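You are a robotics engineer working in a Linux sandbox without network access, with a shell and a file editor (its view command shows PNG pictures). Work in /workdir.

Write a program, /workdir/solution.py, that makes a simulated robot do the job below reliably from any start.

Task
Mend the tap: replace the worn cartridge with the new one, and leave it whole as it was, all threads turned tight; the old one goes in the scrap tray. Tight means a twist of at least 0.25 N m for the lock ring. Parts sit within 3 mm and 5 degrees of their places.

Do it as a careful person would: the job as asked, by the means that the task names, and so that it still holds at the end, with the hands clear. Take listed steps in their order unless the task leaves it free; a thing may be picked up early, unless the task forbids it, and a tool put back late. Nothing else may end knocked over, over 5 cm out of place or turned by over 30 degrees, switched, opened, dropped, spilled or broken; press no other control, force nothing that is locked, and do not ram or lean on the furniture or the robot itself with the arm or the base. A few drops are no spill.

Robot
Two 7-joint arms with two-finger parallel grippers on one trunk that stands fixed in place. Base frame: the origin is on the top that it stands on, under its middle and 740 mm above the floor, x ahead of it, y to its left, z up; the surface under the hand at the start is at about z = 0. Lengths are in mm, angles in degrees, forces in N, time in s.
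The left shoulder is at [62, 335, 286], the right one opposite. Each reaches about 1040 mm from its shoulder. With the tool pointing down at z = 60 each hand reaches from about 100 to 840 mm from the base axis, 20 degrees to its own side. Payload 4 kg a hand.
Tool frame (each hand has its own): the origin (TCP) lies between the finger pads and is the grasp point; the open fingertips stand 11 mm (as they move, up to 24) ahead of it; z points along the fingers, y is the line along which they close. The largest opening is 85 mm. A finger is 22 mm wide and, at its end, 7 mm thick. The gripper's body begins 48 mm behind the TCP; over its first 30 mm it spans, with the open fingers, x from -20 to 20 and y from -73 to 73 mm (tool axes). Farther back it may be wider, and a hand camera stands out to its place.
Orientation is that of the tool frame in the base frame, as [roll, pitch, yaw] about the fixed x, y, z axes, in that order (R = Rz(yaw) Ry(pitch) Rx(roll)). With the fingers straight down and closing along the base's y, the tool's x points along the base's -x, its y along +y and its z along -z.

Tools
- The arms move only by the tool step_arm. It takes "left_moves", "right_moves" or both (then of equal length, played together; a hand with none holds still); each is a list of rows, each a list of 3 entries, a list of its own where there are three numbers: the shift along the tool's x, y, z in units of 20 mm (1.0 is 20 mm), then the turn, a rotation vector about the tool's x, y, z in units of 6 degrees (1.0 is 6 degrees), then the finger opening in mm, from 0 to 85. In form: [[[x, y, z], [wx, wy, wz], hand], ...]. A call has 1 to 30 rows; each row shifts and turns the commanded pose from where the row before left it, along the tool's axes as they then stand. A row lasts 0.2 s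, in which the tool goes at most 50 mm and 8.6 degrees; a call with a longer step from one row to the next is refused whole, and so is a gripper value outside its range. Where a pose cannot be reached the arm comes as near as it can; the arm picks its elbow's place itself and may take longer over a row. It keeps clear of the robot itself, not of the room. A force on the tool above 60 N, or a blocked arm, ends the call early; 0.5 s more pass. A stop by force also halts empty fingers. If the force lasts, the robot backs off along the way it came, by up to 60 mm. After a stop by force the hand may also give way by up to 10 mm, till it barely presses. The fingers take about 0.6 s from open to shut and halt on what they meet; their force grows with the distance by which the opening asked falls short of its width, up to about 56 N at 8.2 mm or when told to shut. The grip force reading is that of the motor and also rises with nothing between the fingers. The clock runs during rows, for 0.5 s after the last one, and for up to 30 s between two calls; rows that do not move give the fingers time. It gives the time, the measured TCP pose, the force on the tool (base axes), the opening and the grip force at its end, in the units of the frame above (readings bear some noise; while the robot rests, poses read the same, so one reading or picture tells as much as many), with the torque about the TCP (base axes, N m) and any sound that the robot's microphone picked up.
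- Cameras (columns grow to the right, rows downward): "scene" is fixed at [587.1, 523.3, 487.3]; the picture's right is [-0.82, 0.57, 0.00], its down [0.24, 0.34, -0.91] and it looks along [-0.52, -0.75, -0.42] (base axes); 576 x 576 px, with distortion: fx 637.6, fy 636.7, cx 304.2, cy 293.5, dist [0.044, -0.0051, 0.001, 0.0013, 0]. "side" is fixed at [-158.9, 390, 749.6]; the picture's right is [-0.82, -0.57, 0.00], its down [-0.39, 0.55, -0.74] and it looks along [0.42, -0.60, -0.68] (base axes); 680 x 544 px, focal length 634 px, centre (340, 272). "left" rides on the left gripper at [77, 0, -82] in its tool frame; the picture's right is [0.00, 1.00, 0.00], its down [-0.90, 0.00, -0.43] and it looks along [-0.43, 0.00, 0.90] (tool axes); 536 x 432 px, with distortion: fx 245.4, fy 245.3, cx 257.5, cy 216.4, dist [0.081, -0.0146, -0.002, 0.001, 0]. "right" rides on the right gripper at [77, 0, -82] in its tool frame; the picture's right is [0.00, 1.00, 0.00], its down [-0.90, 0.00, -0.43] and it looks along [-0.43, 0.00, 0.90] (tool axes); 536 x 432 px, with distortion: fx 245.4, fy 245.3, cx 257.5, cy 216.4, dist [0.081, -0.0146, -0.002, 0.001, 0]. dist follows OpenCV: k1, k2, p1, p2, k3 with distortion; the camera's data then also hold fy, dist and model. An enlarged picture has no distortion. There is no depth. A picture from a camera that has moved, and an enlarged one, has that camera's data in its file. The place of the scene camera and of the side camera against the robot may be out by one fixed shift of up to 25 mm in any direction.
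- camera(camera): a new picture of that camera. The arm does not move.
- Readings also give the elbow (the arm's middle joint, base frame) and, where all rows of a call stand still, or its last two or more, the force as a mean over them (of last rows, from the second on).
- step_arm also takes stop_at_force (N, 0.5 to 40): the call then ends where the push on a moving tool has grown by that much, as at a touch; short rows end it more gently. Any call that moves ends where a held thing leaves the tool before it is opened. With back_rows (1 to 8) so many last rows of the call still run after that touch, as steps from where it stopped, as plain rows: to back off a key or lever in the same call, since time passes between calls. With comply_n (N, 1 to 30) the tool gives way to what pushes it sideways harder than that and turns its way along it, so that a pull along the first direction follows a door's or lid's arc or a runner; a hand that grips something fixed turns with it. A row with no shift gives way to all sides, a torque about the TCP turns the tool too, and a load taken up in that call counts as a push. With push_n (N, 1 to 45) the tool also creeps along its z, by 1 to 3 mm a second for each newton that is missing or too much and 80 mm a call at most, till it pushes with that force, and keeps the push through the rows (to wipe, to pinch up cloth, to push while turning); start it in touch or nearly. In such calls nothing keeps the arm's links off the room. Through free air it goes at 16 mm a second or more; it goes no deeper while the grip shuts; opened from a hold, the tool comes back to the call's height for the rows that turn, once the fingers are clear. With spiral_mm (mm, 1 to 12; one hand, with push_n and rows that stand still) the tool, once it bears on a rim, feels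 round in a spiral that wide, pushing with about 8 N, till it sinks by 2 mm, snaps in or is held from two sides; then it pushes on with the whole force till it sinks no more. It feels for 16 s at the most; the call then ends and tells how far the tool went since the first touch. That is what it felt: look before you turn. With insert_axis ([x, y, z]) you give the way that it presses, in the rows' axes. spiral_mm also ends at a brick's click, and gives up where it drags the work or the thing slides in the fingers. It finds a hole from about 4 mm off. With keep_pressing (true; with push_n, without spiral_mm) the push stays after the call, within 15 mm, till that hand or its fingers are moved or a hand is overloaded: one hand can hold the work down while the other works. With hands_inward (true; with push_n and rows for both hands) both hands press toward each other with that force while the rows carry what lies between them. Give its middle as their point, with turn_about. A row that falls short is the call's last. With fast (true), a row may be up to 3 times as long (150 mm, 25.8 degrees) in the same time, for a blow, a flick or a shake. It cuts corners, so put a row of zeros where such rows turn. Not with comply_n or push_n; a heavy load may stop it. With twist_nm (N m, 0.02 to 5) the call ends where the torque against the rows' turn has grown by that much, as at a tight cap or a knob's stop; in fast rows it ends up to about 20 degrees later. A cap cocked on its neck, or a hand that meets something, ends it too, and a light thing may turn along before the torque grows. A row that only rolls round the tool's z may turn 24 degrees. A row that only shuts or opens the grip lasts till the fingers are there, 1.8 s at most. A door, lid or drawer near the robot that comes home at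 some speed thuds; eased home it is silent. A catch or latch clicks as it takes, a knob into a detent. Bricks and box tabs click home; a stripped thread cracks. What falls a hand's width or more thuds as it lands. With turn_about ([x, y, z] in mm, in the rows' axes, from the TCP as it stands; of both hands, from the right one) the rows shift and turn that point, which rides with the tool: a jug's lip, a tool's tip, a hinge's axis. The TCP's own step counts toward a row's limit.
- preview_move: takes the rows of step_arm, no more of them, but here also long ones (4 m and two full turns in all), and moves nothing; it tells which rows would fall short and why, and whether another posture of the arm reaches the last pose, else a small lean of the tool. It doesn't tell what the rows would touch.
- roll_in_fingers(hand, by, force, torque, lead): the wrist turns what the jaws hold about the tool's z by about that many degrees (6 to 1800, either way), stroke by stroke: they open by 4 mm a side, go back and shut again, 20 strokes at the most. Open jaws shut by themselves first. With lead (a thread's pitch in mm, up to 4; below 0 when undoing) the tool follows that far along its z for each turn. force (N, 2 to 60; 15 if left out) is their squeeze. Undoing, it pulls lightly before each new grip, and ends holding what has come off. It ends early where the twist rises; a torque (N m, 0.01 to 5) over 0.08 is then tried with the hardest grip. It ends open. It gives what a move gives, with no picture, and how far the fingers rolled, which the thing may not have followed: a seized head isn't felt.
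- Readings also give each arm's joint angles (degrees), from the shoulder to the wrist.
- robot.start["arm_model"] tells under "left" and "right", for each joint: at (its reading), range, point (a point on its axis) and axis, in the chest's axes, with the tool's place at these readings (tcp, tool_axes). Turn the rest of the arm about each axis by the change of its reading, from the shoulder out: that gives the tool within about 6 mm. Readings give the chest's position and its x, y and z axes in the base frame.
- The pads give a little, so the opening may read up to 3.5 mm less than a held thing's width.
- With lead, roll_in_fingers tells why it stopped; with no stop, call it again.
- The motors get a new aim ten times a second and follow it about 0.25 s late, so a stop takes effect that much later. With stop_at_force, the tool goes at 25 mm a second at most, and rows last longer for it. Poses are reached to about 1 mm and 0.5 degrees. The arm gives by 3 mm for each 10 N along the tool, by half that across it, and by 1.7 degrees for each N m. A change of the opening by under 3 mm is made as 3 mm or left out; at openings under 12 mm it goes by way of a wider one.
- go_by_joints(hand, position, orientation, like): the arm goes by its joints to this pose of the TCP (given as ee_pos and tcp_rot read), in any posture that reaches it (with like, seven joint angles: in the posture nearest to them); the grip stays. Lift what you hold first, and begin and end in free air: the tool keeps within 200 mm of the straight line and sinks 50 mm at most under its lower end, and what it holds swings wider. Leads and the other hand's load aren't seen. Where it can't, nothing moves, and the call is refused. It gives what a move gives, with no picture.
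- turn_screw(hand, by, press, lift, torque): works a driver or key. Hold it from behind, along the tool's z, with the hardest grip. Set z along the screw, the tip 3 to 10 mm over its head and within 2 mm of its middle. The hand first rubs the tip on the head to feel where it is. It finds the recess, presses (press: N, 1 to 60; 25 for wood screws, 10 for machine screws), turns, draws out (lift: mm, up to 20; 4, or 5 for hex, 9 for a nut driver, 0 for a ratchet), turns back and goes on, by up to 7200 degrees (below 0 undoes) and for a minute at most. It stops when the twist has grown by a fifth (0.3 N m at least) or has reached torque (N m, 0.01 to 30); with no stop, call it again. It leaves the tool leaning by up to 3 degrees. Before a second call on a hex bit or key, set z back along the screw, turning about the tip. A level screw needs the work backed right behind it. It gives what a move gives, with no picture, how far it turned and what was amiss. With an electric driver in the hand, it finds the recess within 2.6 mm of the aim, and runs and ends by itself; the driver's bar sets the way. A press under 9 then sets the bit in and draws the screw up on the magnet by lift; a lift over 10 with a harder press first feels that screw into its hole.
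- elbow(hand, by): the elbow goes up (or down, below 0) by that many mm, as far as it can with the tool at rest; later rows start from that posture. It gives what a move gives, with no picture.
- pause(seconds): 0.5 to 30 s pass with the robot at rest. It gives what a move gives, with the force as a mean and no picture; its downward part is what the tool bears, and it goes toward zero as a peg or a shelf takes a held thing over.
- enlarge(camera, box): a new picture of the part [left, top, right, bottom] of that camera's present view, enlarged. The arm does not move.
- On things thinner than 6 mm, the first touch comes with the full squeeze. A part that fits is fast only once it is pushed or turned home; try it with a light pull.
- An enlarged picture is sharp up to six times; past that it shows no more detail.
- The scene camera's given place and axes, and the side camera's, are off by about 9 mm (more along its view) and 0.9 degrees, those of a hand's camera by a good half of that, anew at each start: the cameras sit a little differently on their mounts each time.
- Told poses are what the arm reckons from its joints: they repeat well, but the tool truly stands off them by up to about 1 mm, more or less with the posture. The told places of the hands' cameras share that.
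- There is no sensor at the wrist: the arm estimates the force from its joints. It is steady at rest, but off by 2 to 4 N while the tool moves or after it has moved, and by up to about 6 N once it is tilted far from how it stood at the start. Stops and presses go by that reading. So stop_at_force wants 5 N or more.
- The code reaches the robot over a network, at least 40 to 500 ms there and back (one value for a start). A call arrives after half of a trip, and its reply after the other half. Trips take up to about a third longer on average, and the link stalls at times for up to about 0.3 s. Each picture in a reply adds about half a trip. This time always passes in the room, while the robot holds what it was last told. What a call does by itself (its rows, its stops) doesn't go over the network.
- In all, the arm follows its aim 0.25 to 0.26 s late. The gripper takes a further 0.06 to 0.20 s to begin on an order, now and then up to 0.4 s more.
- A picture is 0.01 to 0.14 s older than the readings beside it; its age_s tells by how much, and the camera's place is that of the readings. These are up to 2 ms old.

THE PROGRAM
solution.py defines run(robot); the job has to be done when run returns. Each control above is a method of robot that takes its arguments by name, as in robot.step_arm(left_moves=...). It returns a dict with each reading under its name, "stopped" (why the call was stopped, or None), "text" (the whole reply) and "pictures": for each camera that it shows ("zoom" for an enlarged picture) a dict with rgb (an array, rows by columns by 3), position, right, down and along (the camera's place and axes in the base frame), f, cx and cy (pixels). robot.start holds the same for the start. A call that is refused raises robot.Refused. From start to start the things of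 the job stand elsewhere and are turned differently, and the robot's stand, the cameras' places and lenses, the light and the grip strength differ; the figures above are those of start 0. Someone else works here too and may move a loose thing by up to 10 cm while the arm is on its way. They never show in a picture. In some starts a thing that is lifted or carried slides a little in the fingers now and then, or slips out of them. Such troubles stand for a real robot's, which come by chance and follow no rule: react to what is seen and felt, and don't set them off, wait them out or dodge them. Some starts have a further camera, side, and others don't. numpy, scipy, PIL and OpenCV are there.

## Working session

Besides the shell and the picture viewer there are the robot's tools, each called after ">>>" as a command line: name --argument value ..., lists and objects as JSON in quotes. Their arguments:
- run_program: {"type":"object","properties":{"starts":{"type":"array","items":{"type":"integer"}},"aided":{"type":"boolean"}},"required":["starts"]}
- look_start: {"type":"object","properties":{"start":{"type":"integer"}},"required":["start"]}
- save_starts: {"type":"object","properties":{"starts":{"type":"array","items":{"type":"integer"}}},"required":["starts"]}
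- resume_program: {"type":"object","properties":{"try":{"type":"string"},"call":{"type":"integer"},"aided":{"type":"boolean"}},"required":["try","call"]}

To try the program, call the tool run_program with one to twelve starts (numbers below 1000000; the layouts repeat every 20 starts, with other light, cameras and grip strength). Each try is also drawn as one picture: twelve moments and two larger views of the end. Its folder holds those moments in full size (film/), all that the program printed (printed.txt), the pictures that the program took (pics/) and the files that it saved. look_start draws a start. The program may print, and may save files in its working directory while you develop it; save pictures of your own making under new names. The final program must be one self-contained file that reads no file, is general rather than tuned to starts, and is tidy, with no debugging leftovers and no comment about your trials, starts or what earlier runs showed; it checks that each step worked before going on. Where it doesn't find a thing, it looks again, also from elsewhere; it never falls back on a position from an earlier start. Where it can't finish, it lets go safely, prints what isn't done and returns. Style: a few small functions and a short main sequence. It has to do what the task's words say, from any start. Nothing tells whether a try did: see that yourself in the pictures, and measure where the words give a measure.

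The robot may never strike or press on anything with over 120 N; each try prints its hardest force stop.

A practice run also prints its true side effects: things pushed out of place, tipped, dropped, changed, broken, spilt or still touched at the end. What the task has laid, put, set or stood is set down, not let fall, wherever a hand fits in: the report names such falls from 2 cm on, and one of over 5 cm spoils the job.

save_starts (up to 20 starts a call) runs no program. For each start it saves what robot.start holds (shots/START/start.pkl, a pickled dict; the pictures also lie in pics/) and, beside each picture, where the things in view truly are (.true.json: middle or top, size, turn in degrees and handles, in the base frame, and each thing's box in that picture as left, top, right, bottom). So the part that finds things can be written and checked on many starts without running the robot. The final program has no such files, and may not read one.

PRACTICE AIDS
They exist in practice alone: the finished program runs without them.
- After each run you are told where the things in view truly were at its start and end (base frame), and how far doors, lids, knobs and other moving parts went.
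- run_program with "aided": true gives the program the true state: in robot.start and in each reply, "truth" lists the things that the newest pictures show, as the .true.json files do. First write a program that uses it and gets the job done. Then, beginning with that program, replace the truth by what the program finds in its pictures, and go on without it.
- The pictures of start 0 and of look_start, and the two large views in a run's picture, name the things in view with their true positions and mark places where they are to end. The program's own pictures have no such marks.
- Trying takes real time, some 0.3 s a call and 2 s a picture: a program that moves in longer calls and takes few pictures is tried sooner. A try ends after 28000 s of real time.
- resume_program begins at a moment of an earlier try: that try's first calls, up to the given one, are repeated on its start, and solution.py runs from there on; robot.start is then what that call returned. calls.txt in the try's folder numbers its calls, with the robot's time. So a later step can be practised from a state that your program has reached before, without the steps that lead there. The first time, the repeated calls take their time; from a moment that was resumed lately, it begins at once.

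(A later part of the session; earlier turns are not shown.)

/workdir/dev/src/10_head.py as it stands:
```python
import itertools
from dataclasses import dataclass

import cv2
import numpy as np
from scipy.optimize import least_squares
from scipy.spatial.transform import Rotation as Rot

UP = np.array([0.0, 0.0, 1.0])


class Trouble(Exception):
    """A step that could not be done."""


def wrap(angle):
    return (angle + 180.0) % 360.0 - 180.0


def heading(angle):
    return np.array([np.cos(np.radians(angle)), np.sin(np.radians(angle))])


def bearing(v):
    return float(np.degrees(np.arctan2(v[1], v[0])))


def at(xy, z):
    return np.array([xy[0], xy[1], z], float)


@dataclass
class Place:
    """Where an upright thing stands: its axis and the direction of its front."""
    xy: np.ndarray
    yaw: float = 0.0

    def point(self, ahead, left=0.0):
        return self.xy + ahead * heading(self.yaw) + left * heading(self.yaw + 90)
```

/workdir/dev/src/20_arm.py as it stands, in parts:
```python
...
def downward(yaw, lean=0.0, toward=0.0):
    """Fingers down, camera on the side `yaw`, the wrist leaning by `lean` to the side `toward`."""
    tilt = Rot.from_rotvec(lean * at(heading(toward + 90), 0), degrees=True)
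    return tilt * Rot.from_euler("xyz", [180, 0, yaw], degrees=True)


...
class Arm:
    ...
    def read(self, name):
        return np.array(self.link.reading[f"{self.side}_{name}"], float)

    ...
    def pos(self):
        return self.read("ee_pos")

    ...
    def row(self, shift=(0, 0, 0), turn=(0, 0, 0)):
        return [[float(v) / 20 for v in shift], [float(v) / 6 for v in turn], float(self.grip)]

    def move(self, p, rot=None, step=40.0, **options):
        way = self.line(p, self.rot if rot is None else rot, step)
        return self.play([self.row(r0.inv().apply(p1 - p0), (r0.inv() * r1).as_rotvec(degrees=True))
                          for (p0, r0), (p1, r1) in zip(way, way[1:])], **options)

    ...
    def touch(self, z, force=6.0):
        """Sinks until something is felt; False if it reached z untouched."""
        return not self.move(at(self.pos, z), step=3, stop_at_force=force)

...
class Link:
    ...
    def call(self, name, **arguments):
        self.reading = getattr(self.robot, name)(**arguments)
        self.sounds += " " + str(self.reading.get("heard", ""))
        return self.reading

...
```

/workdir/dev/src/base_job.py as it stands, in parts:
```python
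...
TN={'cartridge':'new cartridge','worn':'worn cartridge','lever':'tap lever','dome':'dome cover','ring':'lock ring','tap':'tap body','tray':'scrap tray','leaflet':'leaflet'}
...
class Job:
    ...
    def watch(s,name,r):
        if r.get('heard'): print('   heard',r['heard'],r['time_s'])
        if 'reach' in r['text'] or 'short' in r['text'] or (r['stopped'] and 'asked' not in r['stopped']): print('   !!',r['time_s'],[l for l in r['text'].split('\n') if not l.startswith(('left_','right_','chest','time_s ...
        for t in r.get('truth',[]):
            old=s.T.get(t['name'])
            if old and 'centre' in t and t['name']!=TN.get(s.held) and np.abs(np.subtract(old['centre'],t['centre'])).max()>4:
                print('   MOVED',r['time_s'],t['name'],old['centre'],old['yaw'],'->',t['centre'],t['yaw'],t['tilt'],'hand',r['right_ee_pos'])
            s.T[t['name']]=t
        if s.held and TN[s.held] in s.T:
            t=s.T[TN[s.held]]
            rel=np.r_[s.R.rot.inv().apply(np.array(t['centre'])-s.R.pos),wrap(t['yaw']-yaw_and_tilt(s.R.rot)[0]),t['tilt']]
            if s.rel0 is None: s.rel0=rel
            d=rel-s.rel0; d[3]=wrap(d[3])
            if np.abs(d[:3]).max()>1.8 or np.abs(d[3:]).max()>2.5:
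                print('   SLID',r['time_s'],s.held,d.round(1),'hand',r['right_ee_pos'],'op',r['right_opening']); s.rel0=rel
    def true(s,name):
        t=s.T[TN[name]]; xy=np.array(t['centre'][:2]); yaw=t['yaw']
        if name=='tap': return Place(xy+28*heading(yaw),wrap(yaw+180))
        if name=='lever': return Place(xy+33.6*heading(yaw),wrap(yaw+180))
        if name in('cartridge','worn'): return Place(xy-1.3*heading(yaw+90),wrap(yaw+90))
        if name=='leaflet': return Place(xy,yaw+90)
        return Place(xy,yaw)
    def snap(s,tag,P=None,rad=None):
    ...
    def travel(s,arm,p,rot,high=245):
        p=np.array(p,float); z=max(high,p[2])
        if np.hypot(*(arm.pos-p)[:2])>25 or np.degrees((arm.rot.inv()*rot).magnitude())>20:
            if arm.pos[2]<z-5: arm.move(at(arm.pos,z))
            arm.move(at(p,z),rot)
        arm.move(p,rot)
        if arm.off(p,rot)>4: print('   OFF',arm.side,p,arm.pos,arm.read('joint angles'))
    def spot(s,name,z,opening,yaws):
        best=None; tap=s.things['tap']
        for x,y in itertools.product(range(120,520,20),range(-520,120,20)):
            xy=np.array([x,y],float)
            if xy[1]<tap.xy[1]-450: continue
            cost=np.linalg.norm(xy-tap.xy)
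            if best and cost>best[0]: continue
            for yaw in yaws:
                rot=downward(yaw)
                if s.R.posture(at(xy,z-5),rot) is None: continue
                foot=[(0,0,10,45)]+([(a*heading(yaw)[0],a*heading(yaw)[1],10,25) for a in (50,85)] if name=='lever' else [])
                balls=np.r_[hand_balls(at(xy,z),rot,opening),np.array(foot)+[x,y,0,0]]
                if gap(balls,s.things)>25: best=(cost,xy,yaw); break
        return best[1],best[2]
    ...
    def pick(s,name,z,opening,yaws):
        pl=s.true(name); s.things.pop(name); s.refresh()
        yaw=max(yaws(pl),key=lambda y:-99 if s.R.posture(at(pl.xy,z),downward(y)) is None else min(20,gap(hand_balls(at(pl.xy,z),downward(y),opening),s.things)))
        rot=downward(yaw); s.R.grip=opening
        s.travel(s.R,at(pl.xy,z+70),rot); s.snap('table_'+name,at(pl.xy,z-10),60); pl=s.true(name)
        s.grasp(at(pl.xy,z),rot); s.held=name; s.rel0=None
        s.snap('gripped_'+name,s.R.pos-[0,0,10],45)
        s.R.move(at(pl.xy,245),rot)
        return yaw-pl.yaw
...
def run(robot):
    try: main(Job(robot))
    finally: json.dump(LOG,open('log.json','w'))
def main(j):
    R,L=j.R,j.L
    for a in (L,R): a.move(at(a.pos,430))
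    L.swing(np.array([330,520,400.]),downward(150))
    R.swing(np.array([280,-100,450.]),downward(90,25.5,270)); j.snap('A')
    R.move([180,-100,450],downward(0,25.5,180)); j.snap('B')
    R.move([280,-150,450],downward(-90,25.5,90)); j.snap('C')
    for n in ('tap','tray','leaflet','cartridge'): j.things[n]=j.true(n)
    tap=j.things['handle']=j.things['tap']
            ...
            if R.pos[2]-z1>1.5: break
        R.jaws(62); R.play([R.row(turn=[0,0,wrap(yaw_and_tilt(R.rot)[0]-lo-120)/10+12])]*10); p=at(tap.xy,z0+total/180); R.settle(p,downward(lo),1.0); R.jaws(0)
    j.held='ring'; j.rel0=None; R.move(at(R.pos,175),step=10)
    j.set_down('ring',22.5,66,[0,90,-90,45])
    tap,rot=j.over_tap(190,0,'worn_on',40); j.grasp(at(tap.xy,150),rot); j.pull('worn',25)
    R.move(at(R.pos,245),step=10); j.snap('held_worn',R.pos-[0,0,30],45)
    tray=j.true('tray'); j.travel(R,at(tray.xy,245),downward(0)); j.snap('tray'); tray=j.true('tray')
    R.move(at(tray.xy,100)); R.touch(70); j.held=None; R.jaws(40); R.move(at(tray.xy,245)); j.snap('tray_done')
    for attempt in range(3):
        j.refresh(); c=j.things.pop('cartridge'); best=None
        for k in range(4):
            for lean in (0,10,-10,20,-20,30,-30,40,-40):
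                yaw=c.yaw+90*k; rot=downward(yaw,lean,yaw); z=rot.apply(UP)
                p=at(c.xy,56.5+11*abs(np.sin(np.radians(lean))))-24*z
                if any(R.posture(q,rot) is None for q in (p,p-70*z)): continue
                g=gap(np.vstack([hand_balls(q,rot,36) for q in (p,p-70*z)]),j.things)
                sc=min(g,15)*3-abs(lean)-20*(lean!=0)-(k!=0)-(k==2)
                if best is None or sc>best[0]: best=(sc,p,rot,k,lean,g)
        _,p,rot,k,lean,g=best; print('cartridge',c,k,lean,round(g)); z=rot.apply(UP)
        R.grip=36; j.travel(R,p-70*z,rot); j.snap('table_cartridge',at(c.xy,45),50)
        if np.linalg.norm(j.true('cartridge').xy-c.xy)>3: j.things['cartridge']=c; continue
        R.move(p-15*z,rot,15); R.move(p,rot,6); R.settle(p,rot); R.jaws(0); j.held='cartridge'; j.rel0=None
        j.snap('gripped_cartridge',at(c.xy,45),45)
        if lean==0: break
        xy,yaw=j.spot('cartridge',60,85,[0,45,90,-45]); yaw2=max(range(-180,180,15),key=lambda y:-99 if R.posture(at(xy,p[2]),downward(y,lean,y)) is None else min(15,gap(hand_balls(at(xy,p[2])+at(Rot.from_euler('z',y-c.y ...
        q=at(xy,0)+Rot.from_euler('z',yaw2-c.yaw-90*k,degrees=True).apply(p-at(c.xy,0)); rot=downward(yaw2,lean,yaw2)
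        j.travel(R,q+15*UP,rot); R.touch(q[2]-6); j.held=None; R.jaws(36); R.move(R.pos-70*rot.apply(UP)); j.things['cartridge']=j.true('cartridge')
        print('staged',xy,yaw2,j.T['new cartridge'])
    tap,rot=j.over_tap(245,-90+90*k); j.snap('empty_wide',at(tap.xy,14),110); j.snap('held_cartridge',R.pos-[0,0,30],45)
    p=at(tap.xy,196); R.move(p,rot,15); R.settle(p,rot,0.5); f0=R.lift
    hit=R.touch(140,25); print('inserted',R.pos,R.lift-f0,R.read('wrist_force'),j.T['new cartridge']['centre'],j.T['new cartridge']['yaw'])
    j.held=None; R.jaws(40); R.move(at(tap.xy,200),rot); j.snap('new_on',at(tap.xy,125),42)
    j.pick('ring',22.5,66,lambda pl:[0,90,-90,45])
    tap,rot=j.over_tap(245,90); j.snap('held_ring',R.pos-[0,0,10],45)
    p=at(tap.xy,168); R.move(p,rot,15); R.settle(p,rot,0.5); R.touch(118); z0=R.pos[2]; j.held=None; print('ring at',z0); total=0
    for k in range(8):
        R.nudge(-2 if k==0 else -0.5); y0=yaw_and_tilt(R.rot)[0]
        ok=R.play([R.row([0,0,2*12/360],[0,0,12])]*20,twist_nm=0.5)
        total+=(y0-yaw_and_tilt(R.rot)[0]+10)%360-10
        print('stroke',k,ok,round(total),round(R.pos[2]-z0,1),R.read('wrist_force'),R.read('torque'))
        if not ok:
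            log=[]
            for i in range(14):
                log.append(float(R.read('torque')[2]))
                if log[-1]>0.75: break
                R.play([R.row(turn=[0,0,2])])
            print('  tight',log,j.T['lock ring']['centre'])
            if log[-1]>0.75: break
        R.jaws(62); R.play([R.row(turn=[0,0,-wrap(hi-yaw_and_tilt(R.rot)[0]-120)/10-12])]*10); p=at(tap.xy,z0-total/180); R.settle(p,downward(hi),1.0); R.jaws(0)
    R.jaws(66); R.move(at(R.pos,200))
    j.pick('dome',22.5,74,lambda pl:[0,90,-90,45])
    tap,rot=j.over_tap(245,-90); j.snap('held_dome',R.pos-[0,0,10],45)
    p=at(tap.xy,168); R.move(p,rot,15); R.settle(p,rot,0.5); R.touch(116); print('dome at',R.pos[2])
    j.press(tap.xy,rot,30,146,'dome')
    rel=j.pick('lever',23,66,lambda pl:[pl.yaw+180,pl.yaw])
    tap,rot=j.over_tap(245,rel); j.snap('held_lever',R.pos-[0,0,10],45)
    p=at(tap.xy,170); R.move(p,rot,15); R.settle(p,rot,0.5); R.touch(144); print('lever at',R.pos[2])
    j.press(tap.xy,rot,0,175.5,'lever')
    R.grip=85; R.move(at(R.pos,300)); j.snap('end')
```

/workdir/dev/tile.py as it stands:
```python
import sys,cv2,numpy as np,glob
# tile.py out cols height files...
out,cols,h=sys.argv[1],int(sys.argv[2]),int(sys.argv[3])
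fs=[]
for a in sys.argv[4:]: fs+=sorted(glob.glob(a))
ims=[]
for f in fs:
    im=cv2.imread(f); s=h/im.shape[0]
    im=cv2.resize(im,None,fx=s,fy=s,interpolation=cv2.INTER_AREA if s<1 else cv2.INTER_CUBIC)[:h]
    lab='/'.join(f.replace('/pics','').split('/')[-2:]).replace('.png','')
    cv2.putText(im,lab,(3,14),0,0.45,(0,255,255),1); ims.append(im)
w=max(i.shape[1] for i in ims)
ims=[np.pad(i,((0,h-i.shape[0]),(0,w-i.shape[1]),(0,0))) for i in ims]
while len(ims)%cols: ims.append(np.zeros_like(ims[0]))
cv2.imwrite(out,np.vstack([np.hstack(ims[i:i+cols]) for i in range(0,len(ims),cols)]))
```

View /workdir/v/a.png

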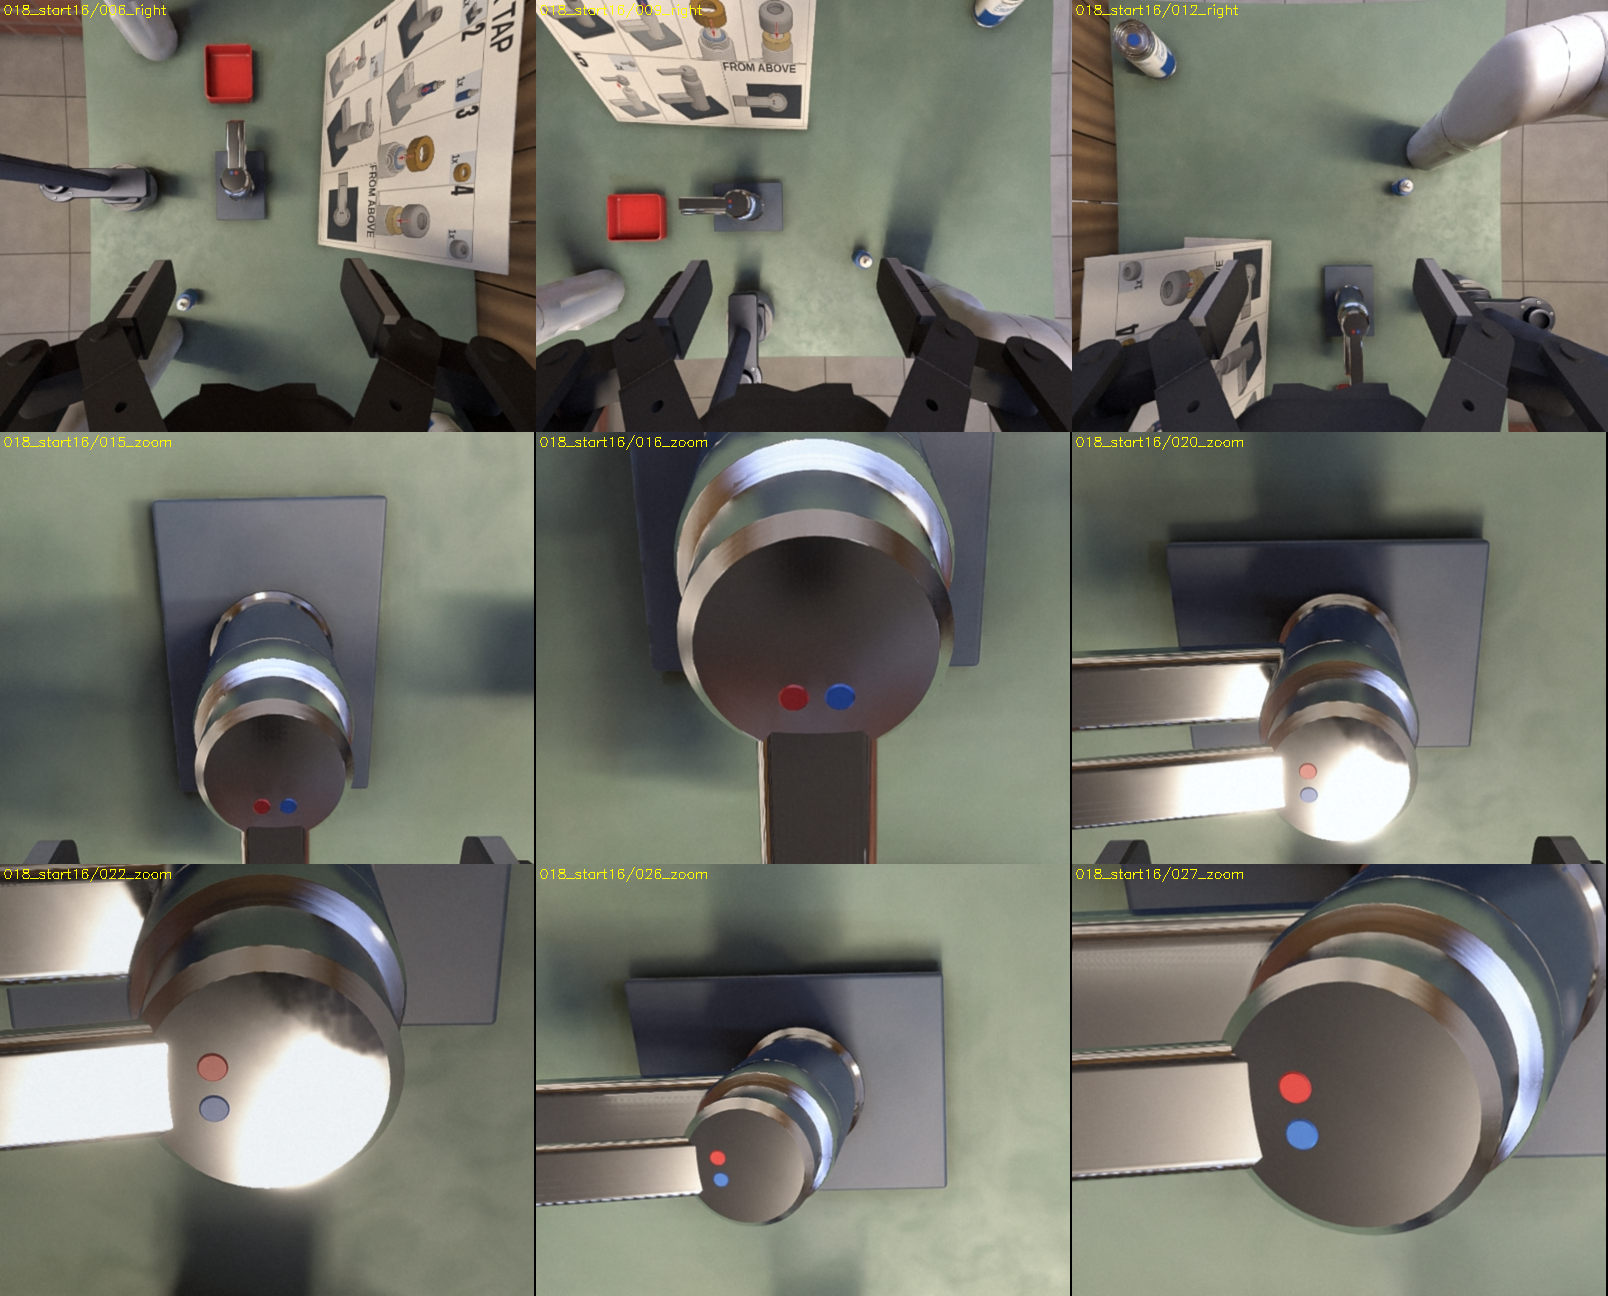

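View /workdir/v/b.png

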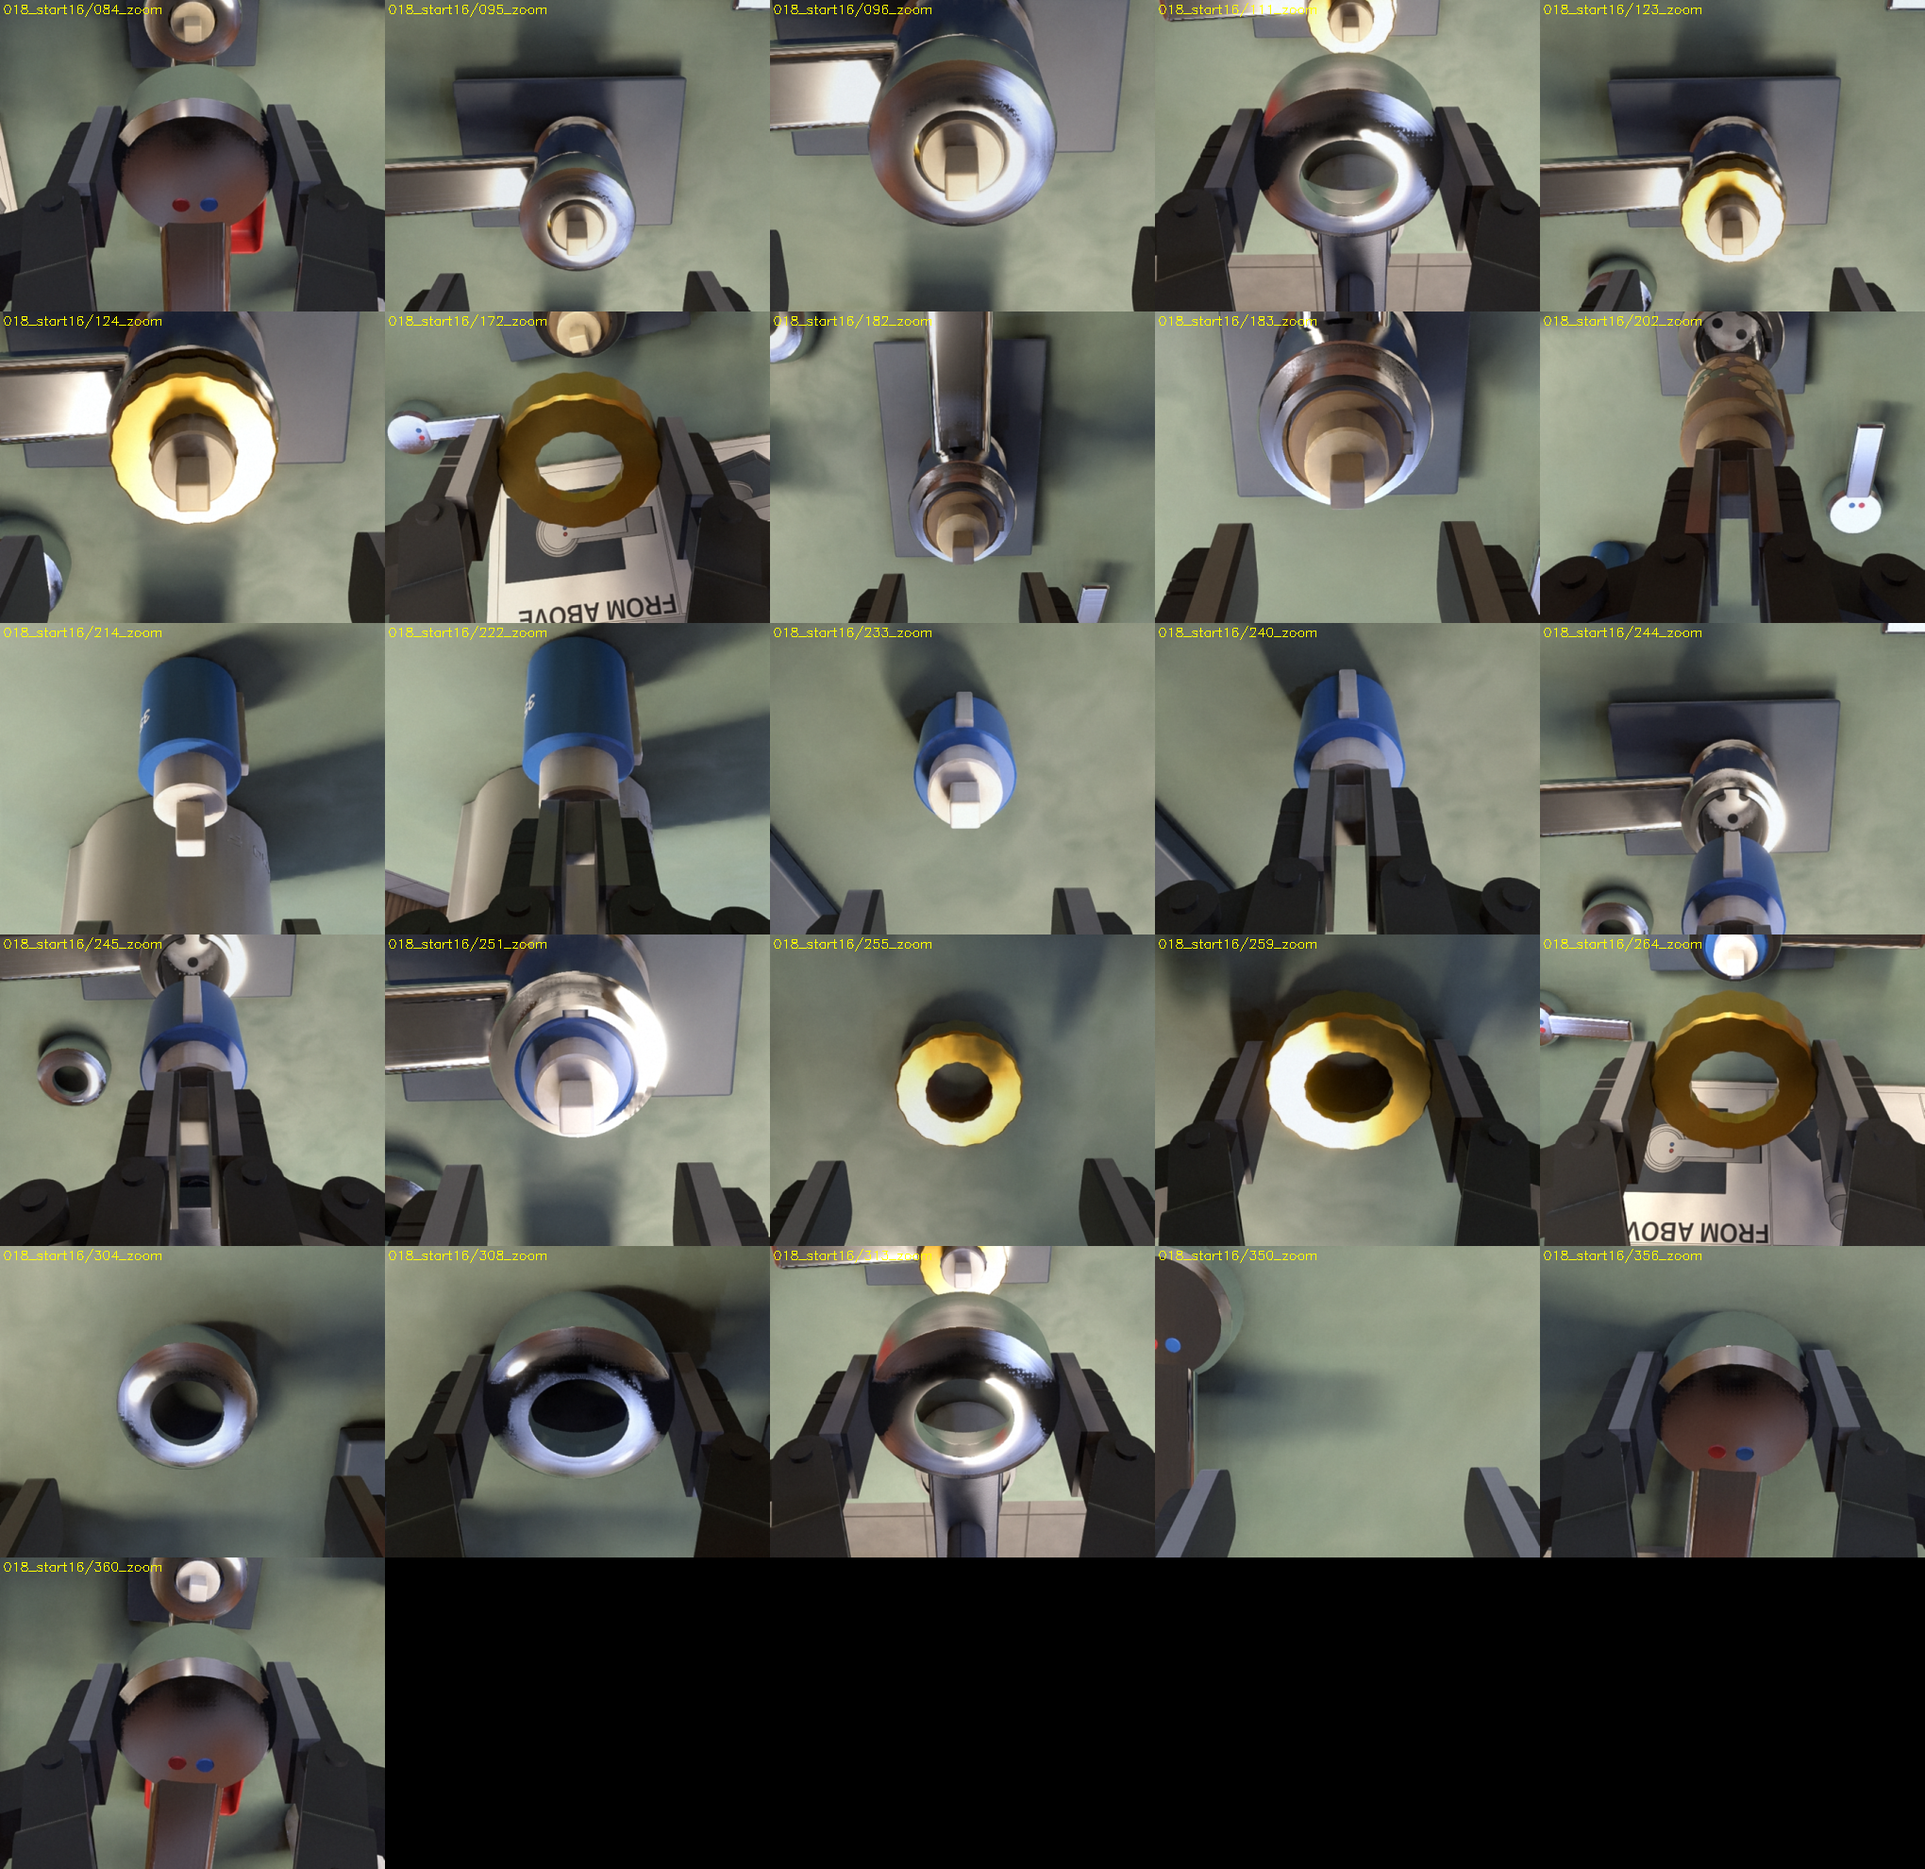

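```bash
cd /workdir; python3 dev/tile.py v/a.png 5 300 $(for i in $(seq 0 19); do echo shots/$i/pics/000_right.png; done); ls shots/0/pics; ls runs
```

```text
000_left.json
000_left.png
000_left.true.json
000_right.json
000_right.png
000_right.true.json
000_scene.json
000_scene.png
000_scene.true.json
000_side.json
000_side.png
000_side.true.json
002_start0
003_start6
004_start6
005_start6
006_start6
007_start6
008_start6
009_start6
010_start6
011_start6
012_start6
013_start6
014_start6
015_start6
016_start0
016_start1
016_start10
016_start19
016_start2
016_start3
016_start4
016_start5
016_start6
016_start7
016_start8
016_start9
017_start16
018_start16
```

View /workdir/v/a.png

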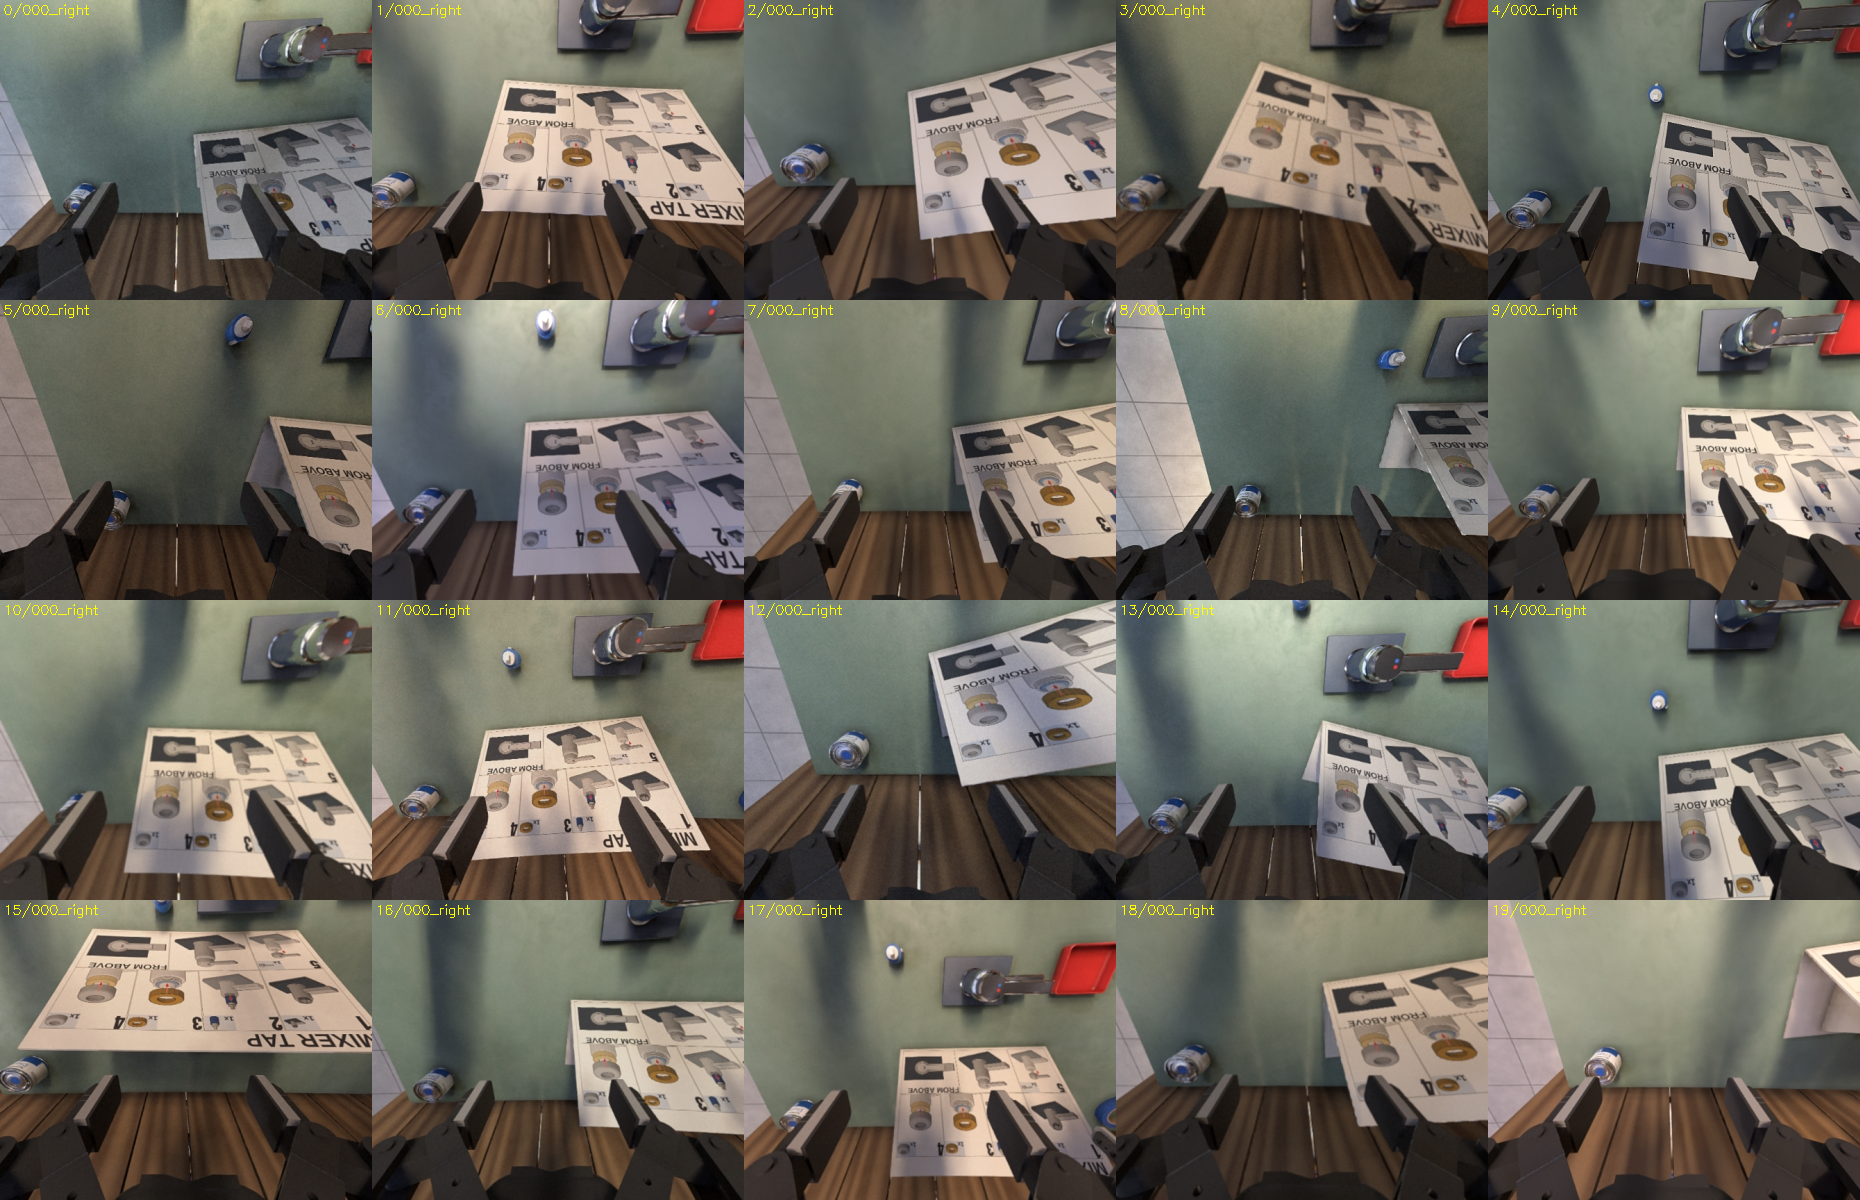

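```bash
cd /workdir; python3 - <<'EOF'
s=open('dev/src/base_job.py').read()
s=s.replace("for x,y in itertools.product(range(120,520,20),range(-520,120,20)):","for x,y in itertools.product(range(200,520,20),range(-520,60,20)):")
s=s.replace("if xy[1]<tap.xy[1]-450: continue","if xy[1]<tap.xy[1]-450 or xy[1]>tap.xy[1]-40 or np.linalg.norm(xy-s.R.shoulder[:2])<265: continue")
s=s.replace("""        if s.held and TN[s.held] in s.T:""","""        if s.held and name=='step_arm' and (s.R.read('opening')<3 or (r['stopped'] and 'left' in r['stopped'].replace('left_',''))):
            print('   DROPPED?',s.held,r['stopped'],s.R.read('opening'),s.R.pos,s.T[TN[s.held]]); print(r['text'])
            if s.R.read('opening')<3: h=s.held; s.held=None; raise Trouble(h)
        if s.held and TN[s.held] in s.T:""")
s=s.replace("""        s.travel(s.R,at(pl.xy,z+70),rot); s.snap('table_'+name,at(pl.xy,z-10),60); pl=s.true(name)
""","""        s.travel(s.R,at(pl.xy,z+70),rot); s.snap('tablefull_'+name); s.snap('table_'+name,at(pl.xy,z-10),60)
        if np.linalg.norm(s.true(name).xy-pl.xy)>3: s.things[name]=pl; return s.pick(name,z,opening,yaws)
""")
s=s.replace("""    try: main(Job(robot))
""","""    j=Job(robot)
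    try: main(j)
    except Trouble as e:
        j.link.call('pause',seconds=2); j.R.grip=85; j.R.move(at(j.R.pos,450)); j.snap('drop'); survey(j,'drop'); print('after drop',j.T[TN[str(e)]])
""")
s=s.replace("""def main(j):""","""def survey(j,tag):
    R=j.R; R.grip=85; R.move(at(R.pos,450))
    R.move([280,-200,450],downward(0,25.5,180)); j.snap('B2_'+tag)
    R.move([340,-150,450],downward(-90,25.5,90)); j.snap('C2_'+tag)
    R.move([340,-150,450],downward(0))
def lower(j,name,z,deep):
    R=j.R; R.touch(deep); print(name,'at',R.pos,R.read('wrist_force'))
    if R.pos[2]>z:
        r=j.link.call('step_arm',right_moves=[R.row()]*3,push_n=8,spiral_mm=4); print('spiral',R.pos,r['text'].split('\\n')[-3:],r['stopped'])
def main(j):""")
s=s.replace("R.touch(116); print('dome at',R.pos[2])","lower(j,'dome',128,116)")
s=s.replace("R.touch(144); print('lever at',R.pos[2])","lower(j,'lever',155,144)")
s=s.replace("    for attempt in range(3):\n","    survey(j,'open')\n    for attempt in range(4):\n")
s=s.replace("j.travel(R,p-70*z,rot); j.snap('table_cartridge'","j.travel(R,p-70*z,rot); j.snap('tablefull_cartridge'); j.snap('table_cartridge'")
s=s.replace("j.snap('held_dome',R.pos-[0,0,10],45)\n","j.snap('held_dome',R.pos-[0,0,10],45); j.snap('heldwide_dome',at(tap.xy,14),110)\n")
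s=s.replace("j.snap('held_ring',R.pos-[0,0,10],45)\n","j.snap('held_ring',R.pos-[0,0,10],45); j.snap('heldwide_ring',at(tap.xy,14),110)\n")
s=s.replace("j.snap('held_lever',R.pos-[0,0,10],45)\n","j.snap('held_lever',R.pos-[0,0,10],45); j.snap('heldwide_lever',at(tap.xy,14),110)\n")
open('dev/src/base_job.py','w').write(s)
EOF
cat dev/src/10_head.py dev/src/20_arm.py dev/src/30_room.py dev/src/base_job.py > solution.py; python3 -c "import ast;ast.parse(open('solution.py').read())"
```

```text
(no output)
```

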